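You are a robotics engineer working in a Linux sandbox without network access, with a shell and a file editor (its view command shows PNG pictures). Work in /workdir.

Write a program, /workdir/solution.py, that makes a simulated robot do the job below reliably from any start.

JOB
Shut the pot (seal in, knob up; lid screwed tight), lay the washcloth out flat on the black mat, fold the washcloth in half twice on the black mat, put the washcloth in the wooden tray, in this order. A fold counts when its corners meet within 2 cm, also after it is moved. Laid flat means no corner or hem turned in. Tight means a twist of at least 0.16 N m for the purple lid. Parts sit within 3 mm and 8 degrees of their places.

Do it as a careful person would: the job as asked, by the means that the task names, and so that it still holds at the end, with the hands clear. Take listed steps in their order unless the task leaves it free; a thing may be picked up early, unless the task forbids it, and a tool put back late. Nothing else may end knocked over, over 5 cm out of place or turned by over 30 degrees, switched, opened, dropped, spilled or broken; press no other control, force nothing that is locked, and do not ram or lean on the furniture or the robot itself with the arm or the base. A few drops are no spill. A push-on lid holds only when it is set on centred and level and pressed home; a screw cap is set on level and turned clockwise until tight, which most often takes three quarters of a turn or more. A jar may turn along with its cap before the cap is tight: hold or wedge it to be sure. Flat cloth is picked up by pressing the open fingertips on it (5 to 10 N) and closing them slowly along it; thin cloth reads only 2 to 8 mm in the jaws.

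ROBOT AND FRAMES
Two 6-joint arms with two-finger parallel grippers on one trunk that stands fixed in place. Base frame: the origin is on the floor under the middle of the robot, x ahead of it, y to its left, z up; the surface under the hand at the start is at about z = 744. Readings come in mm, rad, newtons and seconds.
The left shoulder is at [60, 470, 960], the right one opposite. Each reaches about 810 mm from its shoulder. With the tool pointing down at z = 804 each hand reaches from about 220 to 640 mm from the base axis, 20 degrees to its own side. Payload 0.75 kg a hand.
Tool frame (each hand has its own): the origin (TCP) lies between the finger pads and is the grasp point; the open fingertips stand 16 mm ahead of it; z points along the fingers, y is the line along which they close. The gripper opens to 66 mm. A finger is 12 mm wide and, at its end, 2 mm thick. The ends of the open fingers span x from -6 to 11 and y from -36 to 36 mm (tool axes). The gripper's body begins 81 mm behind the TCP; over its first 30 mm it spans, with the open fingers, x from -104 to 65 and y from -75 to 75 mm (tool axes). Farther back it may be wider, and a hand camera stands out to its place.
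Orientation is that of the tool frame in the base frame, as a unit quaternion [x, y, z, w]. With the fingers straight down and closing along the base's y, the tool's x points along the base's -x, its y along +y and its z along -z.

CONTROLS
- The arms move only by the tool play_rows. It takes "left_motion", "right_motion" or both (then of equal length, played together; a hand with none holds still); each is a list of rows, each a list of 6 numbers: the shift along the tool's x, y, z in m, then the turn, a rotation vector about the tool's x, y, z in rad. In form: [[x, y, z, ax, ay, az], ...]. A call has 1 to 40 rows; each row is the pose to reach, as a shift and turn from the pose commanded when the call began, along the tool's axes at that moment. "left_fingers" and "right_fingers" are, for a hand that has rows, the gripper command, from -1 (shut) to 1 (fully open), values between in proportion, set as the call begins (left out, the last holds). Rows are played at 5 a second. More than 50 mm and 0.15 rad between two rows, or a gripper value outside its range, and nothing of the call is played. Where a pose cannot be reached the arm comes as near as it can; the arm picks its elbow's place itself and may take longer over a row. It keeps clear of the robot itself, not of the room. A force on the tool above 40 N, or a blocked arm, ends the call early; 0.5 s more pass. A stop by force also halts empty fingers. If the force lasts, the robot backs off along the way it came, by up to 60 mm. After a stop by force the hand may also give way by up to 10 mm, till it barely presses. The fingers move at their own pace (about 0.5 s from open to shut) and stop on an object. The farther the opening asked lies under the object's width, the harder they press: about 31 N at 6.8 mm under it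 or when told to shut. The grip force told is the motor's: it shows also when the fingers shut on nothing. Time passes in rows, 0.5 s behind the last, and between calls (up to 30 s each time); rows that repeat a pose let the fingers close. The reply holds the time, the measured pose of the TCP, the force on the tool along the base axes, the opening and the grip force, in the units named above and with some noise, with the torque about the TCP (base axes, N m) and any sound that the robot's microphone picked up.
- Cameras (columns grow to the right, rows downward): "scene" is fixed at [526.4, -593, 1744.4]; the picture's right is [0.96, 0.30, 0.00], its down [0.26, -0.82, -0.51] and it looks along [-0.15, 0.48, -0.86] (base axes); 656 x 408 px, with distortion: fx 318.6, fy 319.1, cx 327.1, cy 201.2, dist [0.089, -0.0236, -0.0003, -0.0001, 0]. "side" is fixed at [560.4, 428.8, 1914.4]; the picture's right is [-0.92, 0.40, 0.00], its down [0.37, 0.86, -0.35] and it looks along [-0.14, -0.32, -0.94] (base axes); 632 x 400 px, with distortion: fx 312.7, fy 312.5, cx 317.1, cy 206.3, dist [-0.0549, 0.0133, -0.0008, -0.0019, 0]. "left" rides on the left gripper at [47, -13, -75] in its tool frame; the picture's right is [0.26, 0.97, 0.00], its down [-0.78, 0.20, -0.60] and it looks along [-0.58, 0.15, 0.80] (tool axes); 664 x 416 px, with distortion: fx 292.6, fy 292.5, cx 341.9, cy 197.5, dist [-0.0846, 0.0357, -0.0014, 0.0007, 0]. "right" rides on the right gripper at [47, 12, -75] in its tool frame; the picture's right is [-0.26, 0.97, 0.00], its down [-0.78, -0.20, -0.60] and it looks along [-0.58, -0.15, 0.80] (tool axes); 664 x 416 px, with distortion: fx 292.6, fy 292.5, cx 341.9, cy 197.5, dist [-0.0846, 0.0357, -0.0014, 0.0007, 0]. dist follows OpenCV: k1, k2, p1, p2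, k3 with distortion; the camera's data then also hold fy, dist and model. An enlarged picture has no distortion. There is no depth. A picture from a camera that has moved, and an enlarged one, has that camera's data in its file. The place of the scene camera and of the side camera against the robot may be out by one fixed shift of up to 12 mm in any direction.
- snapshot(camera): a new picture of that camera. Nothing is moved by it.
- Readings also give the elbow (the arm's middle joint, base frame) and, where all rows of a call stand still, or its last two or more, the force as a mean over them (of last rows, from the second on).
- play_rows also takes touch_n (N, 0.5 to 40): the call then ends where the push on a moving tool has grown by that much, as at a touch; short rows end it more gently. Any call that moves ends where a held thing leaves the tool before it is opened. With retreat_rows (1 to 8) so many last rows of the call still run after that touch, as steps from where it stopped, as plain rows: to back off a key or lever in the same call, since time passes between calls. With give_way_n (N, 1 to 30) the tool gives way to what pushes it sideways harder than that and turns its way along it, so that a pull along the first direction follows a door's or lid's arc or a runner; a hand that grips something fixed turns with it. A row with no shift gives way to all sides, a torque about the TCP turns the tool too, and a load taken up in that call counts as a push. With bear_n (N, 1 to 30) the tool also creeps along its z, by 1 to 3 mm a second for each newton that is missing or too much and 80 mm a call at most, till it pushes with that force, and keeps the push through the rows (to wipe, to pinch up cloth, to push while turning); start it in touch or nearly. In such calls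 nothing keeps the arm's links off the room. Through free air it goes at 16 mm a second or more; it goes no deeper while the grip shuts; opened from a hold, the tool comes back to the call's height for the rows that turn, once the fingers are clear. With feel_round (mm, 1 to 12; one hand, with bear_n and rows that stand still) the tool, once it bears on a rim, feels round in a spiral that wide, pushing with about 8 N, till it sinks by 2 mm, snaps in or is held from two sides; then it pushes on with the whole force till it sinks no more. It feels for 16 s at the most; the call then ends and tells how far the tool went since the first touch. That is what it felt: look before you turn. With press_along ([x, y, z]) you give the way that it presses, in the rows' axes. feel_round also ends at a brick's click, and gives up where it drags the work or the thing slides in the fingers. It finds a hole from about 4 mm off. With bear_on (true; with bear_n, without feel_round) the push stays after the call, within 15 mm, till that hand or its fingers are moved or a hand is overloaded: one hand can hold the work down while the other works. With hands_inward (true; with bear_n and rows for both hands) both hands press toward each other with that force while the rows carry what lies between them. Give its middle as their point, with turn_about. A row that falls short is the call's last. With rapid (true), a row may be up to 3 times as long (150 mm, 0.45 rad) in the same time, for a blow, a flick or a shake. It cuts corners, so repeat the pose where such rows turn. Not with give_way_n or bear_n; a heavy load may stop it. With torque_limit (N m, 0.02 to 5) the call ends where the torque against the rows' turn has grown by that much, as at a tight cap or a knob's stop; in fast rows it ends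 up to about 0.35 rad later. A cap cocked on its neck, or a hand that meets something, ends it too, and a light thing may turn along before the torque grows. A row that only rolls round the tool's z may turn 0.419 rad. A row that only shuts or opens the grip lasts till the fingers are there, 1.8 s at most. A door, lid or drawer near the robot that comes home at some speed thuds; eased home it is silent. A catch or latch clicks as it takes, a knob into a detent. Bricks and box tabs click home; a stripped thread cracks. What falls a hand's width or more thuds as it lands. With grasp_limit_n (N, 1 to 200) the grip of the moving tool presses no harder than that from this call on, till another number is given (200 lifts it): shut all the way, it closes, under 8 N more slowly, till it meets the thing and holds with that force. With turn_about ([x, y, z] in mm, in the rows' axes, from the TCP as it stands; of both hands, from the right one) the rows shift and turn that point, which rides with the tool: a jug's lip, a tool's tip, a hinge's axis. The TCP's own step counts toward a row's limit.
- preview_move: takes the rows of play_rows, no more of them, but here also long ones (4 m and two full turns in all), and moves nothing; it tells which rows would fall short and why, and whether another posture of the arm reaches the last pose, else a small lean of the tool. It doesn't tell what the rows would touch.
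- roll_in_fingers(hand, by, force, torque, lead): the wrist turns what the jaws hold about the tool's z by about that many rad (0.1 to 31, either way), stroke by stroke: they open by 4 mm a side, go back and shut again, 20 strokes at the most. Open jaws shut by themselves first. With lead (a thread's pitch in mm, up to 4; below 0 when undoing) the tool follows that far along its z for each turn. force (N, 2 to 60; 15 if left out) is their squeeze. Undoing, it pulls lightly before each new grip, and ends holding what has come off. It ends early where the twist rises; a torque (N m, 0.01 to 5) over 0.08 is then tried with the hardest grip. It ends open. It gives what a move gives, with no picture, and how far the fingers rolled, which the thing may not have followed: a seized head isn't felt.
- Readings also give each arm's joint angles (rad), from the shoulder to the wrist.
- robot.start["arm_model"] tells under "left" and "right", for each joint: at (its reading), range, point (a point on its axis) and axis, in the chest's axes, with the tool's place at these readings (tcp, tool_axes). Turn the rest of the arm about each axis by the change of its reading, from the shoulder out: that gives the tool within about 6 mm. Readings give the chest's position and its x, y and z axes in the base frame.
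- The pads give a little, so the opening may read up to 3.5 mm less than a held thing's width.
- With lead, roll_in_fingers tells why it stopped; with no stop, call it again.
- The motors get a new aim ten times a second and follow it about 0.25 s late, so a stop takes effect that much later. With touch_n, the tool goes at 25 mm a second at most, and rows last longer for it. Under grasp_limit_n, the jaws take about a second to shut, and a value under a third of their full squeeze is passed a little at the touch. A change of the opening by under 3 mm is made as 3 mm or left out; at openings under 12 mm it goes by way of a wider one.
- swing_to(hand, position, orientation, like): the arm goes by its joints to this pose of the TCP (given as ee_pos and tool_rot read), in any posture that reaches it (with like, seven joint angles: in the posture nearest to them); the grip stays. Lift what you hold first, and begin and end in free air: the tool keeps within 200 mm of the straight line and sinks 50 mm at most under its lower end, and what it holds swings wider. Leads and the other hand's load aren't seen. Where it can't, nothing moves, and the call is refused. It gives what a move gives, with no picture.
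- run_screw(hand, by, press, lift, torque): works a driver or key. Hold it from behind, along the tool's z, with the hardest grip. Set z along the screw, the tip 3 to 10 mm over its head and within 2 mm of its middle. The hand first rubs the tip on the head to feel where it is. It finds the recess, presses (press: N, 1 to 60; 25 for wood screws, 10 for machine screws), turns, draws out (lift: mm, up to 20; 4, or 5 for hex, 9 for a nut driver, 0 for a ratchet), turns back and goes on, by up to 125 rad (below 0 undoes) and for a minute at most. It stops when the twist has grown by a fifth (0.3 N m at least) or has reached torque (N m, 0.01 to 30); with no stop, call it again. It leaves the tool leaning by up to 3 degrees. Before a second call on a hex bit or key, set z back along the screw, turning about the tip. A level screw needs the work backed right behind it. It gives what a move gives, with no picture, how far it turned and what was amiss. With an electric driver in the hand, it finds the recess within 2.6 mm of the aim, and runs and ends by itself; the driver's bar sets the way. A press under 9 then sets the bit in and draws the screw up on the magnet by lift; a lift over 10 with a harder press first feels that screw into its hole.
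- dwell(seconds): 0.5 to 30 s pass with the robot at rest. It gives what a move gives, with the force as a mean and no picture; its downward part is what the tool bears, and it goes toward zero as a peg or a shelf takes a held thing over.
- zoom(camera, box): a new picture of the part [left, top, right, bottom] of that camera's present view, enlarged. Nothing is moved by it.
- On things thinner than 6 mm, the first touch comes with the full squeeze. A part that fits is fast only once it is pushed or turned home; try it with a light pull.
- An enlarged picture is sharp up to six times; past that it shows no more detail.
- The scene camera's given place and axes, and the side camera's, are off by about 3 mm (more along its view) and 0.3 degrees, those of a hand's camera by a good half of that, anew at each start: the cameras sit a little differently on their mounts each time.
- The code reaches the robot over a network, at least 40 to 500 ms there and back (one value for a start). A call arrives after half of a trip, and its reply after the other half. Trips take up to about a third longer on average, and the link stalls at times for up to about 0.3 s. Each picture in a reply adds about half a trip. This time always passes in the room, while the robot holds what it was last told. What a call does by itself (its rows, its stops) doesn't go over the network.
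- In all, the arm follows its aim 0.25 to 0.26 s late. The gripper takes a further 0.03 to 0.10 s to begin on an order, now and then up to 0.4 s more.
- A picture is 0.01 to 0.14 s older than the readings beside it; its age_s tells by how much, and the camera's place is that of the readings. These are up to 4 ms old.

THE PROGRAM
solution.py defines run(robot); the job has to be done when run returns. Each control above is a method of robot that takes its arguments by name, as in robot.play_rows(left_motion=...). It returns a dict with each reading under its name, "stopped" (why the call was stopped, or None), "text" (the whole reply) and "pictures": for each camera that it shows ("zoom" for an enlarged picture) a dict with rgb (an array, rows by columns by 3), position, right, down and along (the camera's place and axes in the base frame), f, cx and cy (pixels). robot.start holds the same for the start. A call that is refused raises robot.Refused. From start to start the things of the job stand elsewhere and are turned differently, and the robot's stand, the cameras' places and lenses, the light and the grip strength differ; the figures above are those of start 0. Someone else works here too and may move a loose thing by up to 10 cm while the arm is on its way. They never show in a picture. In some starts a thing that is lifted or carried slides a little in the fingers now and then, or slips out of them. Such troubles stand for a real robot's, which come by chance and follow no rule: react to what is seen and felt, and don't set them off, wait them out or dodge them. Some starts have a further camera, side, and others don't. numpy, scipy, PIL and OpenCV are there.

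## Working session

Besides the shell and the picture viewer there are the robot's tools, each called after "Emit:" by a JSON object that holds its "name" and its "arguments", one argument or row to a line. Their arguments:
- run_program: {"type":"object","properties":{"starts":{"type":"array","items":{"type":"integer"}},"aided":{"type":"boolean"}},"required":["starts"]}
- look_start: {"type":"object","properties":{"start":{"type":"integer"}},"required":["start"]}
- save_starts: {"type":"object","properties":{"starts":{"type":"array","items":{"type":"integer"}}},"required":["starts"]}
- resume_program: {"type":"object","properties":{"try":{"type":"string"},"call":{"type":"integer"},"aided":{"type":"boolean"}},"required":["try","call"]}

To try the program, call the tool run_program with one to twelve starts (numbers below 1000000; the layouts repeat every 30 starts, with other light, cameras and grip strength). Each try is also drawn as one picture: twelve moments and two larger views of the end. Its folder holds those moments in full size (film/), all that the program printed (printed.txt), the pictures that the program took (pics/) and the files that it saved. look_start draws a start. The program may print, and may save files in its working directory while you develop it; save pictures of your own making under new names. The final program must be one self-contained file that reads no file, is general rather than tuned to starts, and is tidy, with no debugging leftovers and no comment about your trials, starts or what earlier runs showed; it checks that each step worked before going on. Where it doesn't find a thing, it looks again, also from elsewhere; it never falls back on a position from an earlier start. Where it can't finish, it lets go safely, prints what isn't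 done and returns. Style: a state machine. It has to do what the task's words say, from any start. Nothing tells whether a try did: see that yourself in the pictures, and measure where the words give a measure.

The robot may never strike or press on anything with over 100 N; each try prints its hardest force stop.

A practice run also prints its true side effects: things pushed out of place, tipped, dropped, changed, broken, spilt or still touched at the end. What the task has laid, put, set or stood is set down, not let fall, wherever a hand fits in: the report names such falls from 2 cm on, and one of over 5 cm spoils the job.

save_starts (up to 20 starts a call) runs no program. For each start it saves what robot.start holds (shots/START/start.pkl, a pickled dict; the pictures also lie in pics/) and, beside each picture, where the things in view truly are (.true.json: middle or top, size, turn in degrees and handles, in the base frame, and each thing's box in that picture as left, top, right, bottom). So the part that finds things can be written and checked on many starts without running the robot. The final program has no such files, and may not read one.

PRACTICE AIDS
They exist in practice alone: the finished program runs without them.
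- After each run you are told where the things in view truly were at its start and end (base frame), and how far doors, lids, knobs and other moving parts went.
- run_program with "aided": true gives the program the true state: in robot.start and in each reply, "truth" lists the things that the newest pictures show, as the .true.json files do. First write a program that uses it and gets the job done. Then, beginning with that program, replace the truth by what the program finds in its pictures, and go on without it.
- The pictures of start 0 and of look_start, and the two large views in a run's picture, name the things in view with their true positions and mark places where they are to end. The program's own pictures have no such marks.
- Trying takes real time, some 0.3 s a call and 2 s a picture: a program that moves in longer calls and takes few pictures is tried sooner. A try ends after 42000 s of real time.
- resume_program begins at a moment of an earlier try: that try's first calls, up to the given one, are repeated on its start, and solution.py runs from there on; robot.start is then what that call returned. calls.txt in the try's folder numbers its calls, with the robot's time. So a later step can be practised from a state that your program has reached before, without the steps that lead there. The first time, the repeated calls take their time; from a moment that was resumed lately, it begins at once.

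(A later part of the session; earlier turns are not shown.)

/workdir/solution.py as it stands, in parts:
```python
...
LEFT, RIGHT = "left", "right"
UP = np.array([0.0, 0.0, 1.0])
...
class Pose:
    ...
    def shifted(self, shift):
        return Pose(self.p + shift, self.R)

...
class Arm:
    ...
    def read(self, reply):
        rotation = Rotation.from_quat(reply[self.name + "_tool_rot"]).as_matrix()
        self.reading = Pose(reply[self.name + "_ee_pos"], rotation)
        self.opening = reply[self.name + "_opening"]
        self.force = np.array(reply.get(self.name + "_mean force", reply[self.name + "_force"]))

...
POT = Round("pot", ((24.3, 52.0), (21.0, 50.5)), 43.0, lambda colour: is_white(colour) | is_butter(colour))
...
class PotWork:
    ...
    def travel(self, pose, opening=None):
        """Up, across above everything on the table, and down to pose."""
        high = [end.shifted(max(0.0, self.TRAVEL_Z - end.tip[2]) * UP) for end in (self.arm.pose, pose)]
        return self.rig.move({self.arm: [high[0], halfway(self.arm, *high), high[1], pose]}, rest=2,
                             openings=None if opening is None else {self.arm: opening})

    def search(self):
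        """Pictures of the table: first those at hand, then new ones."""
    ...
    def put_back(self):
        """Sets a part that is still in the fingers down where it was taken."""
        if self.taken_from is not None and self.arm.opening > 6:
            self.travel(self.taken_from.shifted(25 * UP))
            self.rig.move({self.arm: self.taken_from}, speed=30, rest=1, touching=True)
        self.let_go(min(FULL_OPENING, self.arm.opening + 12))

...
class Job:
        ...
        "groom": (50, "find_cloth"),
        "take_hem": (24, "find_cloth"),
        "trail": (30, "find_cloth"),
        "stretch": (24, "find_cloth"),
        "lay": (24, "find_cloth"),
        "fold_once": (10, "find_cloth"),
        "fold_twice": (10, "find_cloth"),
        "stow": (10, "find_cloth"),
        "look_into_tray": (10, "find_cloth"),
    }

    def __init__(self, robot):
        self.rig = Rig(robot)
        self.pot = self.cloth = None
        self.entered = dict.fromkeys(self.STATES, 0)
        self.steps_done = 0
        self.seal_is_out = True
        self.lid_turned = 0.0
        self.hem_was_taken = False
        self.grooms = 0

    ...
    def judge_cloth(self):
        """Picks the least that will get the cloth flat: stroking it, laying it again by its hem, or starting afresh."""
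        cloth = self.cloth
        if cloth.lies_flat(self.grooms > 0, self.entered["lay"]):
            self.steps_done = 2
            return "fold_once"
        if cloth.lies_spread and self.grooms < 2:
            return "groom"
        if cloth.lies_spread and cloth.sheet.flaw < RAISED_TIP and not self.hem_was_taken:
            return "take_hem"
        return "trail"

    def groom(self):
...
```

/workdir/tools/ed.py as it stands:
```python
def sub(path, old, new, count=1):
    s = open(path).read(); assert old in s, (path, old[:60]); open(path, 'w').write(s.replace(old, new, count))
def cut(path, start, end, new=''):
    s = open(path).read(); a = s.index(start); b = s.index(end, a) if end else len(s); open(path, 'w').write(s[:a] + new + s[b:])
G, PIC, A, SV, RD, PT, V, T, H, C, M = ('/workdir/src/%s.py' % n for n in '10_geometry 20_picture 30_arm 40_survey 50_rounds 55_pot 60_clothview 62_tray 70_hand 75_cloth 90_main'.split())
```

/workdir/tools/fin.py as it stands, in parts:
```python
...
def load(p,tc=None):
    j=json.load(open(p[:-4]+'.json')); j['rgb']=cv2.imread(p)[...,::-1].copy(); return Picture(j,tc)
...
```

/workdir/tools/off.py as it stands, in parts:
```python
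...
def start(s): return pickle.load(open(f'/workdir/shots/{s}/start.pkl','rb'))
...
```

View /workdir/viz/e2.png

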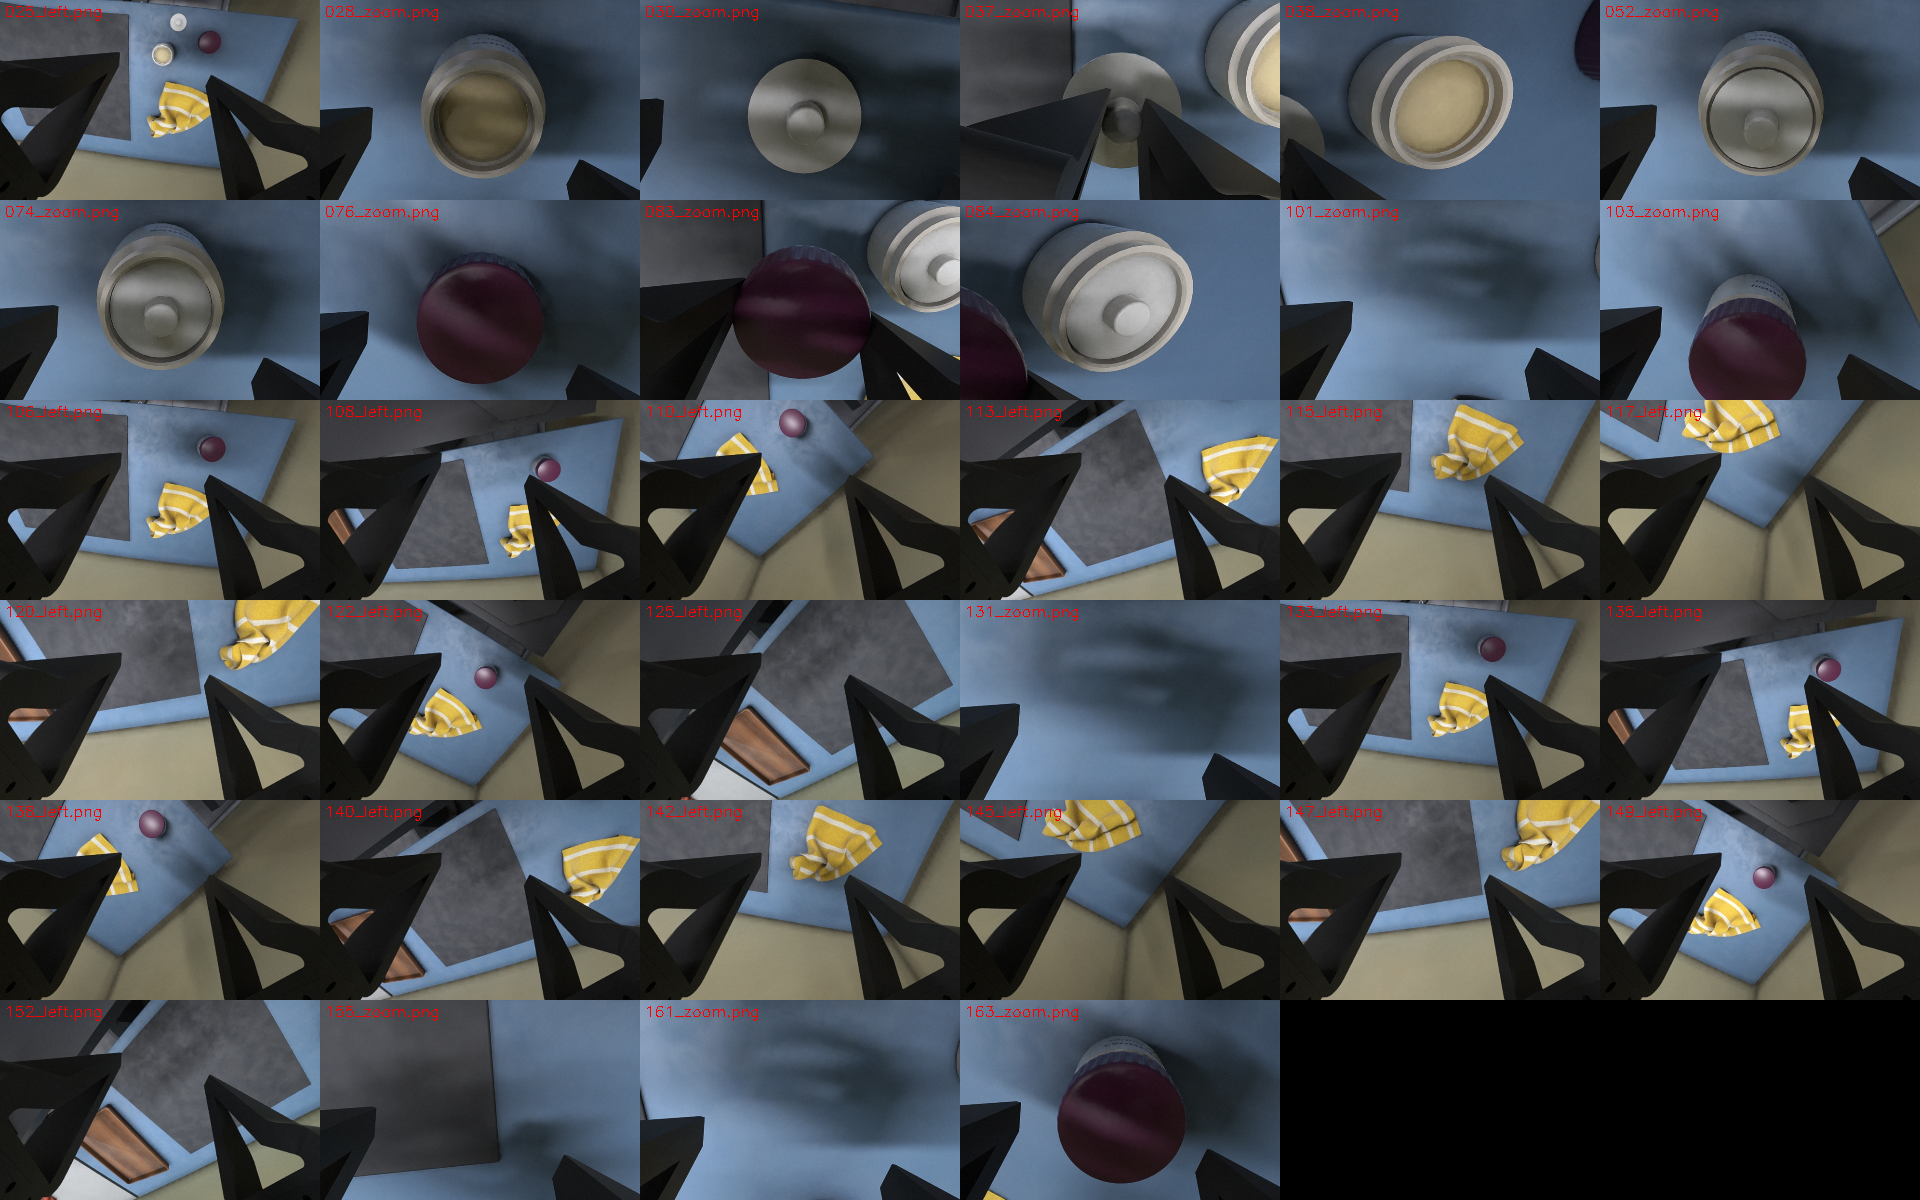

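```bash
cd /workdir && grep -n "def play" -A150 src/30_arm.py | grep -v "# DEV" | head -150; grep -n "^POT\|^LID\|^CAPPED\|^SEAL" src/50_rounds.py; grep -n "SCOOP_MARGIN" src/*.py
```

```text
196:    def play(self, paths, openings=None, touching=False, **options):
197-        """Plays a pose a row for each arm in paths; returns why it stopped early, if it did."""
198-        count = max(len(path) for path in paths.values())
199-        for first in range(0, count, 40):
200-            arguments, lags, ends = dict(options), {}, {}
201-            for arm, path in paths.items():
202-                poses = (path + path[-1:] * (count - len(path)))[first:first + 40]
203-                arguments[arm.name + "_motion"], lags[arm] = arm.rows(poses)
204-                ends[arm] = arm.reading_for(poses[-1])
205-                if openings and arm in openings:
206-                    arguments[arm.name + "_fingers"] = float(np.clip(2 * openings[arm] / FULL_OPENING - 1, -1, 1))
207-            reply = self.call("play_rows", **arguments)
208-            stopped = reply["stopped"] or next((key for key in reply if "out of reach" in key), None)
209-            for arm in paths:
211-                if not stopped:
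212-                    arm.lag, arm.strain = lags[arm], touching * arm.reading.twist_to(ends[arm])
213-                elif "row's line" in stopped:
214-                    arm.lag = lags[arm]
215-                else:
216-                    arm.lag, arm.strain = np.zeros(6), np.zeros(6)
217-            if stopped:
218-                return stopped
219-        return None
220-
221-    def move(self, goals, speed=170.0, rest=0, **options):
222-        """Leads each arm in straight legs through its goal or list of goals, all in step."""
223-        legs = {arm: [arm.aim] + (goal if isinstance(goal, list) else [goal]) for arm, goal in goals.items()}
224-        count = max(len(stops) for stops in legs.values())
225-        paths = {arm: [] for arm in goals}
226-        for k in range(1, count):
227-            starts = {arm: stops[min(k - 1, len(stops) - 1)] for arm, stops in legs.items()}
228-            twists = {arm: starts[arm].twist_to(stops[min(k, len(stops) - 1)]) for arm, stops in legs.items()}
229-            rows = max(max(length(t[3:]) / (speed / 5), length(t[:3]) / 0.12) for t in twists.values())
230-            rows = max(1, int(np.ceil(rows)))
231-            for arm in goals:
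232-                paths[arm] += [starts[arm].twisted(twists[arm] * i / rows) for i in range(1, rows + 1)]
233-        return self.play({arm: path + path[-1:] * rest for arm, path in paths.items()}, **options)
234-
235-    def settle(self, arm, pose, tolerance=1.2, **options):
236-        """Moves the hand to pose and corrects what it falls short by."""
237-        for _ in range(3):
238-            stopped = self.move({arm: pose}, rest=2, **options)
240-            if stopped or length(arm.pose.p - pose.p) < tolerance:
241-                break
242-        return stopped
243-
244-    def press(self, arm, pose, force):
245-        """Touches what the hand meets at about pose and presses straight down on it, till about that force is read."""
246-        stopped = self.move({arm: arm.pushing(pose, -2 * UP)}, speed=25, rest=2, touching=True)
248-        pose, asked = pose.shifted((arm.pose.p[2] - pose.p[2]) * UP), 0.4 * force
249-        for _ in range(6):
250-            if stopped or force - arm.force[2] < 2.0:
251-                break
252-            stopped = self.move({arm: arm.pushing(pose, -asked * UP)}, speed=40, rest=2, touching=True)
254-            asked += 0.55 * (force - arm.force[2])
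255-        return stopped
256-
257-    def ease(self, arms):
258-        """Takes the push off without moving the hands."""
259-        motions = {}
260-        for arm in arms:
261-            row = arm.command.inverse() @ arm.reading
262-            whole = np.r_[row.p / 1000, rotation_vector(row.R)]
263-            motions[arm.name + "_motion"] = [(whole * share).tolist() for share in (0.25, 0.5, 0.75, 1.0)]
264-            arm.lag, arm.strain = np.zeros(6), np.zeros(6)
265-        self.call("play_rows", **motions)
266-
267-    def shut(self, arms, force=200, rows=3):
268-        """Shuts the fingers where they stand."""
269-        aims = {arm: arm.reading.twisted(arm.strain) for arm in arms}
270-        self.still(arms, rows, {arm: 0 for arm in arms}, grasp_limit_n=force)
271-        for arm in arms:
272-            arm.strain = arm.reading.twist_to(aims[arm])
273-
274-    def still(self, arms, rows=1, openings=None, **options):
275-        """Rows that stand still, to work the fingers or to bear on something."""
276-        for arm in arms:
277-            options[arm.name + "_motion"] = [[0.0] * 6] * rows
278-            if openings and arm in openings:
279-                options[arm.name + "_fingers"] = float(np.clip(2 * openings[arm] / FULL_OPENING - 1, -1, 1))
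280-        return self.call("play_rows", **options)["stopped"]
281-
282-    def look(self, camera, box=None):
283-        """A picture, enlarged if a box is given, with its calibrated pose."""
284-        if box is None:
285-            data = self.call("snapshot", camera=camera)["pictures"][camera]
286-        else:
287-            data = self.call("zoom", camera=camera, box=[int(round(v)) for v in box])["pictures"]["zoom"]
288-        picture = Picture(data, self.first[camera].table_colour)
289-        if camera in self.fixed:
290-            picture.pose = self.fixed[camera]
291-        else:
292-            getattr(self, camera).place_picture(picture)
293-        self.mark_hidden(camera, picture)
295-        return picture
296-
297-    def mark_hidden(self, camera, picture):
298-        """Marks the pixels in which the robot itself shows."""
299-        picture.hidden = np.zeros(picture.rgb.shape[:2], np.float32)
300-        for arm in self.arms:
301-            if arm.name != camera:
302-                for centre, radius in arm.balls():
303-                    sight = centre - picture.pose.p
304-                    depth = sight @ picture.pose.R[:, 2]
305-                    if depth > radius:
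306-                        pixel = picture.project(centre).astype(int).tolist()
307-                        size = picture.focal[0] * radius / depth * min(length(sight) / depth, 1.3)
308-                        cv2.circle(picture.hidden, pixel, int(size), 1.0, -1)
309-            elif arm.fingers is not None and arm.opening > FULL_OPENING / 2:
310-                pixels = np.indices(picture.size).T
311-                whole = self.first[camera].project(picture.pose.p + picture.rays(pixels), picture.pose)
312-                picture.hidden = np.fmax(picture.hidden, picture.sample(whole, arm.fingers))
313-
314-    def look_at(self, camera, points):
315-        """The part of a camera's view that holds these points, enlarged."""
316-        first = self.first[camera]
317-        if camera in self.fixed:
318-            pose = self.fixed[camera]
319-        else:
320-            pose = getattr(self, camera).pose @ getattr(self, camera).true_mount()
321-        pixels = np.clip(first.project(points, pose), 0, first.size)
322-        low, high = pixels.min(axis=0), pixels.max(axis=0)
323-        if (high - low).min() < 12:
324-            return self.look(camera)
325-        return self.look(camera, np.r_[low, high])
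326-
327-
85:SEAL = Round("seal", ((20.6, 2.0),), 2.0, is_white)
86:LID = Round("lid", ((26.9, 21.0),), 21.0, is_purple)
87:POT = Round("pot", ((24.3, 52.0), (21.0, 50.5)), 43.0, lambda colour: is_white(colour) | is_butter(colour))
88:CAPPED_POT = Round("capped pot", ((26.9, 66.0),), 66.0, is_purple)
src/70_hand.py:29:    SCOOP_DEPTH, SCOOP_MARGIN, SCOOP_DRAW = 19.0, 6.5, 7.0
src/70_hand.py:77:    def plan_scoop(self, spot, floor, ways=(-1, 1), depth=SCOOP_DEPTH, layers=1, pitch=0.0, margin=SCOOP_MARGIN):
```

```bash
cd /workdir && PYTHONPATH=tools python3 - <<'E'
from ed import *
sub(PT,'''        """Sets a part that is still in the fingers down where it was taken."""''','''        """Sets a part that is still in the fingers down where it was taken; slowly, since the pot may hang from it."""''')
sub(PT,"self.travel(self.taken_from.shifted(25 * UP))","self.travel(self.taken_from.shifted((POT.height + 12) * UP))")
E
./build && python3 tools/lint.py | tail -1
for r in 243 246 252 257 258; do for d in runs/${r}_*; do echo -n "$(tail -1 $d/calls.txt | cut -d' ' -f2 | cut -d. -f1)/$(ls $d/pics | grep -c png)/$(stat -c %y $d/printed.txt | cut -c12-16) "; done; echo " sol $(stat -c %y $d/solution.py | cut -c12-16)"; done; stat -c '%y %n' final_252.py src_ctx29b final_258.py; diff final_258.py solution.py
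```

```text
2351 solution.py
undefined set() long []
1513/258/21:29 523/112/21:10 521/108/21:10 575/119/21:12 814/151/21:18 571/112/21:11 554/110/21:10 549/104/21:11 481/98/21:09 558/109/21:11 631/121/21:12 1108/216/21:25  sol 20:55
1020/181/22:32 1112/171/22:34 635/109/22:20 509/108/22:17 425/98/22:16 529/98/22:17 431/98/22:16 482/105/22:17 2618/382/23:10 521/98/22:17 617/108/22:20 572/116/22:20  sol 22:03
1618/197/02:18 467/128/01:14 1861/242/02:26 1476/192/02:09 791/108/01:36 647/85/01:30 2405/300/02:43 484/69/01:23 628/83/01:28 520/82/01:25 515/70/01:24 426/70/01:21  sol 01:07
293/73/02:55 251/70/02:55 321/80/02:55 386/87/02:55 245/70/02:55 449/96/03:01 290/73/02:55 383/83/02:55 343/85/03:08 421/87/02:55 488/78/03:00 372/73/02:55  sol 02:55
3265/417/05:54 637/103/03:40 1115/148/04:06 3733/384/06:13 514/77/03:37 2795/336/05:25 654/97/03:43 487/70/03:36 443/68/03:35 525/78/03:37 706/106/03:47 641/91/03:45  sol 03:13
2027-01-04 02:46:06.554556801 +0000 final_252.py
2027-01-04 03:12:55.097892070 +0000 src_ctx29b
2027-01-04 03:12:55.099746581 +0000 final_258.py
908c908
<         """Sets a part that is still in the fingers down where it was taken."""
---
>         """Sets a part that is still in the fingers down where it was taken; slowly, since the pot may hang from it."""
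910c910
<             self.travel(self.taken_from.shifted(25 * UP))
---
>             self.travel(self.taken_from.shifted((POT.height + 12) * UP))
2147c2147
<         """Checks that the cloth lies in the tray, and that its top layer's tip has not slid off the others'."""
---
>         """Checks that the cloth lies in the tray, and that those of its four tips which show still meet."""
2155,2157c2155,2158
<         tips = Rectangle(view.outline[np.argmax(view.outline @ heading(yaw + 1.15))], yaw)
<         slip = tips.centre - view.top_tip(tips)
<         if not self.lies_quartered or length(slip) > self.FOLD_TOLERANCE + self.leeway:
---
>         tips = [view.outline[np.argmax(view.outline @ heading(yaw + slant))] for slant in (0.35, np.pi / 2 - 0.35)]
>         tips.append(view.top_tip(Rectangle(tips[1], yaw)))
>         apart = max(length(tip - other) for tip in tips for other in tips)
>         if not self.lies_quartered or apart > self.FOLD_TOLERANCE + self.leeway:
```

```bash
cd /workdir && grep -n "^class Rig" -A32 src/30_arm.py; python3 -c "
import pickle,glob;d=pickle.load(open(glob.glob('shots/*/start.pkl')[0],'rb'));print(repr(d['time']))"; grep -n "'time'" src/dev.py | head -5
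```

```text
174:class Rig:
175-    """The robot: calibrated moves and pictures."""
176-
177-    def __init__(self, robot):
178-        self.robot = robot
179-        self.left, self.right = Arm(LEFT, robot.start), Arm(RIGHT, robot.start)
180-        self.arms = (self.left, self.right)
181-        self.first = {name: Picture(data) for name, data in robot.start["pictures"].items()}
182-        self.fixed = {name: picture.pose for name, picture in self.first.items() if name not in (LEFT, RIGHT)}
183-        self.reply = robot.start
184-
185-    def call(self, control, **arguments):
186-        try:
187-            self.reply = getattr(self.robot, control)(**arguments)
188-        except self.robot.Refused as refusal:
189-            raise Trouble(f"{control} was refused: {refusal}") from refusal
190-        note_reply(control, arguments, self.reply)  # DEV
191-        if LEFT + "_ee_pos" in self.reply:
192-            for arm in self.arms:
193-                arm.read(self.reply)
194-        return self.reply
195-
196-    def play(self, paths, openings=None, touching=False, **options):
197-        """Plays a pose a row for each arm in paths; returns why it stopped early, if it did."""
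198-        count = max(len(path) for path in paths.values())
199-        for first in range(0, count, 40):
200-            arguments, lags, ends = dict(options), {}, {}
201-            for arm, path in paths.items():
202-                poses = (path + path[-1:] * (count - len(path)))[first:first + 40]
203-                arguments[arm.name + "_motion"], lags[arm] = arm.rows(poses)
204-                ends[arm] = arm.reading_for(poses[-1])
205-                if openings and arm in openings:
206-                    arguments[arm.name + "_fingers"] = float(np.clip(2 * openings[arm] / FULL_OPENING - 1, -1, 1))
0.0
11:    _DEV['reply'] = r; _DEV['calls'] += 1; _DEV['t'] = r.get('time', _DEV['t'])  # DEV
14:    extra = {k: v for k, v in r.items() if not (k in ('stopped', 'text', 'time', 'truth', 'pictures', 'taken', 'arm_model', 'stops so far') or k.startswith(('left_', 'right_', 'chest')) or 'joints allow' in k or 'of its own' in k)}  # DEV
113:    open('ck.idx', 'a').write(repr((name, r['time'], list(r['left_ee_pos']) + list(r['right_ee_pos']))) + '\n')  # DEV
127:    _DEV['robot'] = robot; _DEV['keep'] = PARAMS.get('keep', True); s = robot.start; _DEV['t_first'] = s.get('time', 0)  # DEV
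129:        if s.get('time', 0) < 1:  # DEV
```

```bash
cd /workdir && PYTHONPATH=tools python3 - <<'E'
from ed import *
sub(A,"        self.reply = robot.start\n","        self.reply, self.time = robot.start, 0.0\n")
sub(A,'''        if LEFT + "_ee_pos" in self.reply:
''','''        self.time = self.reply.get("time", self.time)
        if LEFT + "_ee_pos" in self.reply:
''')
sub(M,'''        "look_into_tray": (10, "find_cloth"),
    }
''','''        "look_into_tray": (10, "find_cloth"),
    }
    # After this many seconds the cloth is not taken up afresh any more.
    PATIENCE = 3600.0
''')
sub(M,'''            return "take_hem"
        return "trail"
''','''            return "take_hem"
        return "trail" if self.rig.time < self.PATIENCE else None
''')
E
./build && python3 tools/lint.py | tail -1; python3 -c "import solution"; grep -n "rig.reply\|self.reply" solution.py; cp solution.py final_259.py; cp -r src src_ctx30b; diff final_258.py solution.py | grep -c '^[<>]'
```

```text
2354 solution.py
undefined set() long []
494:        self.reply, self.time = robot.start, 0.0
498:            self.reply = getattr(self.robot, control)(**arguments)
501:        self.time = self.reply.get("time", self.time)
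502:        if LEFT + "_ee_pos" in self.reply:
504:                arm.read(self.reply)
505:        return self.reply
20
```

```bash
cd /workdir && sed -i 's/self.reply, self.time = robot.start, 0.0/self.time = 0.0/; s/self\.reply/reply/g' src/30_arm.py && ./build && python3 tools/lint.py | tail -1 && python3 -c "import solution" && sed -n 486,506p solution.py && grep -n "\.reply" solution.py; cp solution.py final_259.py; rm -r src_ctx30b; cp -r src src_ctx30b; sed -n 1,25p solution.py
```

```text
2354 solution.py
undefined set() long []
    """The robot: calibrated moves and pictures."""

    def __init__(self, robot):
        self.robot = robot
        self.left, self.right = Arm(LEFT, robot.start), Arm(RIGHT, robot.start)
        self.arms = (self.left, self.right)
        self.first = {name: Picture(data) for name, data in robot.start["pictures"].items()}
        self.fixed = {name: picture.pose for name, picture in self.first.items() if name not in (LEFT, RIGHT)}
        self.time = 0.0

    def call(self, control, **arguments):
        try:
            reply = getattr(self.robot, control)(**arguments)
        except self.robot.Refused as refusal:
            raise Trouble(f"{control} was refused: {refusal}") from refusal
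        self.time = reply.get("time", self.time)
        if LEFT + "_ee_pos" in reply:
            for arm in self.arms:
                arm.read(reply)
        return reply

"""Shut the pot, spread the washcloth on the mat, fold it twice and lay it in the tray.

Lengths are in mm and angles in rad. Places are in the base frame as the scene camera
shows it; each arm is calibrated into that frame by looking at the mat.
"""
from copy import copy
from itertools import chain

import cv2
import numpy as np
from scipy.spatial.transform import Rotation

LEFT, RIGHT = "left", "right"
UP = np.array([0.0, 0.0, 1.0])

MAT_Z = 744.0
TABLE_Z = 740.0
MAT_HALF = np.array([210.0, 215.0])

FINGER_TIP = 16.0
FULL_OPENING = 66.0


class Trouble(Exception):
    """A step did not work."""
```

Emit:
{"name": "run_program", "arguments": {
  "starts": [1024,1025,1026,1027,1028,1029,1030,1031,1032,1033],
  "aided": false
}}

```text
start 1024: the program ran to its end; ended at 2162 s after 1113 calls; force stops 1, the hardest at 43 N; side effects: none; picture: runs/259_start1024/film.png
truly, at the start (base frame, mm): body butter pot middle [427.0, 305.0, 766.0], turned -95.0 degrees; white seal middle [426.0, 435.0, 746.0], turned -159.0 degrees; purple lid middle [394.0, 519.0, 750.0], turned 163.0 degrees; washcloth middle [620.0, 347.0, 768.0], its own corners [[623.0, 352.0, 741.0], [646.0, 258.0, 741.0], [559.0, 393.0, 741.0], [629.0, 465.0, 743.0]], 22% lying open; black mat top [540.0, 0.0, 744.0], turned -90.0 degrees; cloth tray top [533.0, -401.0, 746.0], turned -90.0 degrees
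truly, at the end (base frame, mm): body butter pot middle [418.0, 307.0, 766.0], turned -119.0 degrees; white seal middle [418.0, 307.0, 792.0], turned 158.0 degrees; purple lid middle [418.0, 307.0, 793.0], turned -23.0 degrees; washcloth middle [480.0, -409.0, 750.0], its own corners [[538.0, -333.0, 748.0], [541.0, -326.0, 751.0], [541.0, -330.0, 758.0], [533.0, -357.0, 748.0]], 26% lying open; black mat top [540.0, 0.0, 744.0], turned -90.0 degrees; cloth tray top [533.0, -403.0, 746.0], turned -90.0 degrees; wooden tray middle [533.0, -403.0, 754.0], turned -90.0 degrees
fold_twice: the corners of the strip's tail do not meet
fold_twice: the corners of the strip's tail do not meet
fold_twice: the corners of the strip's tail do not meet
fold_twice: the corners of the strip's tail do not meet
fold_twice: the corners of the strip's tail do not meet
Done.

start 1025: the program ran to its end; ended at 1030 s after 456 calls; force stops 0; side effects: none; picture: runs/259_start1025/film.png
truly, at the start (base frame, mm): body butter pot middle [383.0, 323.0, 766.0], turned -111.0 degrees; white seal middle [490.0, 378.0, 746.0], turned 61.0 degrees; purple lid middle [498.0, 569.0, 750.0], turned 11.0 degrees; washcloth middle [660.0, 394.0, 758.0], its own corners [[692.0, 398.0, 742.0], [716.0, 312.0, 741.0], [614.0, 452.0, 741.0], [624.0, 522.0, 741.0]], 30% lying open; black mat top [590.0, 50.0, 744.0], turned -90.0 degrees; cloth tray top [661.0, -351.0, 746.0], turned -107.0 degrees
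truly, at the end (base frame, mm): body butter pot middle [375.0, 318.0, 766.0], turned -157.0 degrees; white seal middle [374.0, 319.0, 792.0], turned 3.0 degrees; purple lid middle [375.0, 318.0, 793.0], turned 177.0 degrees; washcloth middle [601.0, -329.0, 750.0], its own corners [[677.0, -271.0, 747.0], [680.0, -268.0, 753.0], [681.0, -265.0, 747.0], [675.0, -263.0, 748.0]], 26% lying open; black mat top [590.0, 50.0, 744.0], turned -90.0 degrees; cloth tray top [660.0, -352.0, 746.0], turned -107.0 degrees
fold_twice: the second fold is not neat
Done.

start 1026: the program ran to its end; ended at 1237 s after 631 calls; force stops 1, the hardest at 40 N; side effects: none; picture: runs/259_start1026/film.png
truly, at the start (base frame, mm): body butter pot middle [339.0, 287.0, 766.0], turned 37.0 degrees; white seal middle [325.0, 370.0, 746.0], turned 32.0 degrees; purple lid middle [331.0, 462.0, 750.0], turned 60.0 degrees; washcloth middle [572.0, 396.0, 761.0], its own corners [[605.0, 395.0, 743.0], [622.0, 312.0, 747.0], [533.0, 378.0, 741.0], [511.0, 536.0, 752.0]], 26% lying open; black mat top [490.0, 0.0, 744.0], turned -90.0 degrees; cloth tray top [465.0, -400.0, 746.0], turned -85.0 degrees
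truly, at the end (base frame, mm): body butter pot middle [332.0, 289.0, 766.0], turned 27.0 degrees; white seal middle [331.0, 289.0, 792.0], turned 2.0 degrees; purple lid middle [332.0, 289.0, 793.0], turned -55.0 degrees; washcloth middle [449.0, -407.0, 750.0], its own corners [[505.0, -322.0, 747.0], [494.0, -320.0, 750.0], [504.0, -332.0, 748.0], [505.0, -323.0, 753.0]], 26% lying open; black mat top [490.0, 0.0, 744.0], turned -90.0 degrees; cloth tray top [466.0, -406.0, 746.0], turned -84.0 degrees; wooden tray middle [466.0, -406.0, 754.0], turned -84.0 degrees
fold_twice: a corner of the folded cloth stands up
look_into_tray: the folds have come apart
trail: the cloth does not hang from the hand
trail: the cloth does not hang from the hand
stretch: no second corner trails
Done.

start 1027: the program ran to its end; ended at 920 s after 459 calls; force stops 0; side effects: none; picture: runs/259_start1027/film.png
truly, at the start (base frame, mm): body butter pot middle [422.0, 302.0, 766.0], turned -172.0 degrees; white seal middle [412.0, 432.0, 746.0], turned -110.0 degrees; purple lid middle [326.0, 456.0, 750.0], turned -59.0 degrees; washcloth middle [626.0, 393.0, 762.0], its own corners [[640.0, 384.0, 741.0], [700.0, 321.0, 742.0], [533.0, 406.0, 741.0], [582.0, 519.0, 743.0]], 29% lying open; black mat top [540.0, 0.0, 744.0], turned -90.0 degrees; cloth tray top [548.0, -353.0, 746.0], turned -89.0 degrees
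truly, at the end (base frame, mm): body butter pot middle [409.0, 299.0, 766.0], turned 150.0 degrees; white seal middle [409.0, 299.0, 792.0], turned -168.0 degrees; purple lid middle [409.0, 299.0, 793.0], turned 162.0 degrees; washcloth middle [484.0, -347.0, 750.0], its own corners [[542.0, -269.0, 749.0], [541.0, -265.0, 751.0], [534.0, -262.0, 750.0], [528.0, -263.0, 758.0]], 26% lying open; black mat top [540.0, 0.0, 744.0], turned -90.0 degrees; cloth tray top [548.0, -353.0, 746.0], turned -89.0 degrees; wooden tray middle [548.0, -353.0, 754.0], turned -89.0 degrees
fold_twice: the corners of the strip's tail do not meet
Done.

start 1028: the program ran to its end; ended at 856 s after 387 calls; force stops 0; side effects: none; picture: runs/259_start1028/film.png
truly, at the start (base frame, mm): body butter pot middle [383.0, 267.0, 766.0], turned -100.0 degrees; white seal middle [280.0, 385.0, 746.0], turned -117.0 degrees; purple lid middle [347.0, 530.0, 750.0], turned -71.0 degrees; washcloth middle [474.0, 393.0, 758.0], its own corners [[512.0, 395.0, 743.0], [551.0, 297.0, 748.0], [422.0, 443.0, 741.0], [424.0, 530.0, 748.0]], 29% lying open; black mat top [440.0, 0.0, 744.0], turned -90.0 degrees; cloth tray top [482.0, -371.0, 746.0], turned -93.0 degrees; wooden tray middle [482.0, -371.0, 754.0], turned -93.0 degrees
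truly, at the end (base frame, mm): body butter pot middle [373.0, 273.0, 766.0], turned -113.0 degrees; white seal middle [372.0, 273.0, 792.0], turned -142.0 degrees; purple lid middle [373.0, 273.0, 793.0], turned 119.0 degrees; washcloth middle [419.0, -358.0, 751.0], its own corners [[473.0, -277.0, 750.0], [478.0, -275.0, 751.0], [479.0, -278.0, 757.0], [479.0, -285.0, 747.0]], 26% lying open; black mat top [440.0, 0.0, 744.0], turned -90.0 degrees; cloth tray top [482.0, -371.0, 746.0], turned -93.0 degrees; wooden tray middle [482.0, -371.0, 754.0], turned -93.0 degrees
set_lid_on: the lid does not sit level on the neck
look_at_lid: the capped pot was not found within reach
fold_twice: the corners of the strip's tail do not meet
Done.

start 1029: the program ran to its end; ended at 593 s after 307 calls; force stops 0; side effects: none; picture: runs/259_start1029/film.png
truly, at the start (base frame, mm): body butter pot middle [306.0, 319.0, 766.0], turned -93.0 degrees; white seal middle [394.0, 351.0, 746.0], turned 6.0 degrees; purple lid middle [368.0, 487.0, 750.0], turned 169.0 degrees; washcloth middle [550.0, 413.0, 762.0], its own corners [[563.0, 410.0, 741.0], [593.0, 322.0, 746.0], [496.0, 465.0, 741.0], [568.0, 547.0, 744.0]], 24% lying open; black mat top [490.0, 50.0, 744.0], turned -90.0 degrees; cloth tray top [534.0, -301.0, 746.0], turned -90.0 degrees
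truly, at the end (base frame, mm): body butter pot middle [299.0, 325.0, 766.0], turned -107.0 degrees; white seal middle [298.0, 325.0, 792.0], turned -21.0 degrees; purple lid middle [299.0, 325.0, 793.0], turned 19.0 degrees; washcloth middle [482.0, -294.0, 750.0], its own corners [[541.0, -212.0, 754.0], [543.0, -217.0, 749.0], [545.0, -222.0, 747.0], [540.0, -213.0, 758.0]], 26% lying open; black mat top [490.0, 50.0, 744.0], turned -90.0 degrees; cloth tray top [534.0, -301.0, 746.0], turned -90.0 degrees; wooden tray middle [534.0, -301.0, 754.0], turned -90.0 degrees
set_lid_on: the lid does not sit level on the neck
look_at_lid: the capped pot was not found within reach
Done.

start 1030: the program ran to its end; ended at 1186 s after 609 calls; force stops 0; side effects: none; picture: runs/259_start1030/film.png
truly, at the start (base frame, mm): body butter pot middle [437.0, 290.0, 766.0], turned 108.0 degrees; white seal middle [360.0, 431.0, 746.0], turned 111.0 degrees; purple lid middle [353.0, 353.0, 750.0], turned -166.0 degrees; washcloth middle [593.0, 368.0, 759.0], its own corners [[661.0, 384.0, 741.0], [662.0, 288.0, 741.0], [516.0, 400.0, 742.0], [549.0, 497.0, 741.0]], 30% lying open; black mat top [540.0, 0.0, 744.0], turned -90.0 degrees; cloth tray top [615.0, -400.0, 746.0], turned -83.0 degrees
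truly, at the end (base frame, mm): body butter pot middle [426.0, 293.0, 766.0], turned 93.0 degrees; white seal middle [426.0, 294.0, 792.0], turned 112.0 degrees; purple lid middle [426.0, 293.0, 793.0], turned 80.0 degrees; washcloth middle [556.0, -407.0, 751.0], its own corners [[601.0, -327.0, 766.0], [610.0, -342.0, 755.0], [611.0, -328.0, 754.0], [588.0, -329.0, 760.0]], 26% lying open; black mat top [540.0, 0.0, 744.0], turned -90.0 degrees; cloth tray top [615.0, -401.0, 746.0], turned -82.0 degrees; wooden tray middle [615.0, -401.0, 754.0], turned -82.0 degrees
fold_twice: the corners of the strip's tail do not meet
trail: the cloth is out of reach
Done.

start 1031: the program ran to its end; ended at 1122 s after 557 calls; force stops 0; side effects: none; picture: runs/259_start1031/film.png
truly, at the start (base frame, mm): body butter pot middle [298.0, 301.0, 766.0], turned -161.0 degrees; white seal middle [233.0, 428.0, 746.0], turned 97.0 degrees; purple lid middle [333.0, 467.0, 750.0], turned -138.0 degrees; washcloth middle [534.0, 377.0, 756.0], its own corners [[569.0, 379.0, 746.0], [573.0, 287.0, 741.0], [475.0, 414.0, 741.0], [500.0, 529.0, 744.0]], 29% lying open; black mat top [440.0, 0.0, 744.0], turned -90.0 degrees; cloth tray top [498.0, -369.0, 746.0], turned -84.0 degrees
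truly, at the end (base frame, mm): body butter pot middle [295.0, 301.0, 766.0], turned -171.0 degrees; white seal middle [294.0, 301.0, 792.0], turned 63.0 degrees; purple lid middle [295.0, 301.0, 793.0], turned 97.0 degrees; washcloth middle [442.0, -373.0, 751.0], its own corners [[512.0, -302.0, 751.0], [509.0, -296.0, 750.0], [509.0, -298.0, 748.0], [487.0, -297.0, 748.0]], 26% lying open; black mat top [440.0, 0.0, 744.0], turned -90.0 degrees; cloth tray top [498.0, -369.0, 746.0], turned -84.0 degrees; wooden tray middle [498.0, -369.0, 754.0], turned -84.0 degrees
set_lid_on: the lid does not sit level on the neck
look_at_lid: the capped pot was not found within reach
fold_once: the first fold is not neat
Done.

start 1032: the program ran to its end; ended at 1598 s after 783 calls; force stops 1, the hardest at 47 N; side effects: none; picture: runs/259_start1032/film.png
truly, at the start (base frame, mm): body butter pot middle [391.0, 278.0, 766.0], turned 90.0 degrees; white seal middle [386.0, 436.0, 746.0], turned -82.0 degrees; purple lid middle [470.0, 508.0, 750.0], turned -61.0 degrees; washcloth middle [575.0, 325.0, 755.0], its own corners [[622.0, 330.0, 745.0], [620.0, 247.0, 741.0], [535.0, 310.0, 741.0], [547.0, 486.0, 742.0]], 36% lying open; black mat top [540.0, 0.0, 744.0], turned -90.0 degrees; cloth tray top [584.0, -380.0, 746.0], turned -85.0 degrees
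truly, at the end (base frame, mm): body butter pot middle [382.0, 279.0, 766.0], turned 66.0 degrees; white seal middle [382.0, 279.0, 792.0], turned -130.0 degrees; purple lid middle [382.0, 279.0, 793.0], turned 154.0 degrees; washcloth middle [529.0, -392.0, 751.0], its own corners [[572.0, -311.0, 749.0], [583.0, -316.0, 750.0], [580.0, -304.0, 753.0], [576.0, -301.0, 747.0]], 26% lying open; black mat top [540.0, 0.0, 744.0], turned -90.0 degrees; cloth tray top [585.0, -383.0, 746.0], turned -84.0 degrees; wooden tray middle [585.0, -383.0, 754.0], turned -84.0 degrees
fold_twice: a corner of the folded cloth stands up
Done.

start 1033: the program ran to its end; ended at 528 s after 310 calls; force stops 0; side effects: none; picture: runs/259_start1033/film.png
truly, at the start (base frame, mm): body butter pot middle [354.0, 429.0, 766.0], turned 7.0 degrees; white seal middle [268.0, 482.0, 746.0], turned -109.0 degrees; purple lid middle [355.0, 527.0, 750.0], turned 66.0 degrees; washcloth middle [579.0, 408.0, 762.0], its own corners [[604.0, 407.0, 741.0], [662.0, 328.0, 750.0], [494.0, 432.0, 742.0], [527.0, 526.0, 741.0]], 29% lying open; black mat top [490.0, 50.0, 744.0], turned -90.0 degrees; cloth tray top [493.0, -357.0, 746.0], turned -98.0 degrees
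truly, at the end (base frame, mm): body butter pot middle [351.0, 430.0, 766.0], turned -3.0 degrees; white seal middle [351.0, 431.0, 792.0], turned -128.0 degrees; purple lid middle [351.0, 430.0, 793.0], turned -66.0 degrees; washcloth middle [433.0, -341.0, 750.0], its own corners [[500.0, -272.0, 748.0], [504.0, -267.0, 749.0], [504.0, -273.0, 751.0], [506.0, -279.0, 747.0]], 26% lying open; black mat top [490.0, 50.0, 744.0], turned -90.0 degrees; cloth tray top [493.0, -357.0, 746.0], turned -98.0 degrees; wooden tray middle [493.0, -357.0, 754.0], turned -98.0 degrees
stretch: the fingers got no hold of the cloth
Done.
```

```bash
cd /workdir; cmp solution.py final_259.py && echo same
python3 - <<'E'
import numpy as np,glob,re,os
E={1024:[[538,-333,748],[541,-326,751],[541,-330,758],[533,-357,748]],1025:[[677,-271,747],[680,-268,753],[681,-265,747],[675,-263,748]],1026:[[505,-322,747],[494,-320,750],[504,-332,748],[505,-323,753]],1027:[[542,-269,749],[541,-265,751],[534,-262,750],[528,-263,758]],1028:[[473,-277,750],[478,-275,751],[479,-278,757],[479,-285,747]],1029:[[541,-212,754],[543,-217,749],[545,-222,747],[540,-213,758]],1030:[[601,-327,766],[610,-342,755],[611,-328,754],[588,-329,760]],1031:[[512,-302,751],[509,-296,750],[509,-298,748],[487,-297,748]],1032:[[572,-311,749],[583,-316,750],[580,-304,753],[576,-301,747]],1033:[[500,-272,748],[504,-267,749],[504,-273,751],[506,-279,747]]}
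for k,c in E.items():
    c=np.array(c,float); print(k,round(np.linalg.norm(c[:,None]-c,axis=2).max(),1),end='; ')
print()
for r in (220,221,224,234,243,246,257):
    ns=[]
    for d in glob.glob(f'runs/{r}_*'):
        last=None
        for l in open(d+'/log.txt'):
            m=re.search(r'TAIL off.*notch \[?([-\d. ,]+)\]?',l)
            if m: last=np.hypot(*[float(x) for x in re.findall(r'-?[\d.]+',m[1])][:2])
            if 'STATE' in l and last is not None: ns.append(round(last)); last=None
        if last is not None: ns.append(round(last))
    print(r,len(ns),sum(n>14.7 for n in ns),sorted(ns))
for r in (252,258,259):
    t=''.join(open(d+'/printed.txt').read() for d in glob.glob(f'runs/{r}_*'))
    print(r,'attempts',t.count('fold_twice:')+t.count('stow:')+t.count('look_into_tray:')+t.count('Done.'),'tail',t.count('tail do not'))
E
```

```text
same
1024 32.2; 1025 8.7; 1026 15.7; 1027 17.7; 1028 12.2; 1029 15.1; 1030 26.0; 1031 25.7; 1032 16.8; 1033 12.3; 
220 14 5 [2, 2, 2, 3, 4, 4, 7, 8, 13, 17, 17, 17, 17, 20]
221 22 6 [2, 2, 2, 2, 2, 4, 4, 4, 4, 5, 6, 8, 9, 10, 13, 14, 15, 19, 20, 21, 24, 25]
224 16 6 [0, 2, 2, 4, 6, 8, 8, 8, 11, 14, 15, 18, 21, 22, 23, 24]
234 18 4 [2, 2, 2, 2, 2, 4, 4, 4, 4, 8, 11, 14, 14, 14, 15, 20, 20, 31]
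243 12 2 [2, 2, 2, 2, 4, 4, 4, 4, 4, 6, 16, 18]
246 15 4 [2, 2, 2, 2, 2, 2, 4, 4, 13, 13, 13, 17, 18, 18, 22]
257 11 3 [2, 2, 4, 4, 6, 8, 10, 13, 15, 21, 23]
252 attempts 22 tail 7
258 attempts 27 tail 10
259 attempts 22 tail 8
```

```bash
cd /workdir && python3 - <<'E'
import cv2,glob,numpy as np,os
rows=[]
for s in (1024,1030,1031):
    z=sorted(glob.glob(f'runs/259_start{s}/pics/*_zoom.png'),key=lambda p:int(os.path.basename(p).split('_')[0]))
    ims=[]
    for k in (-22,-21,-17,-16,-15,-13,-11,-10,-9,-8,-7,-1):
        p=z[k]; im=cv2.resize(cv2.imread(p),(320,200)); cv2.putText(im,f'{s} {k} '+os.path.basename(p),(4,16),0,0.5,(0,0,255),1); ims.append(im)
    rows+= [np.hstack(ims[:6]),np.hstack(ims[6:])]
cv2.imwrite('viz/e3.png',np.vstack(rows))
E
```

```text
(no output)
```

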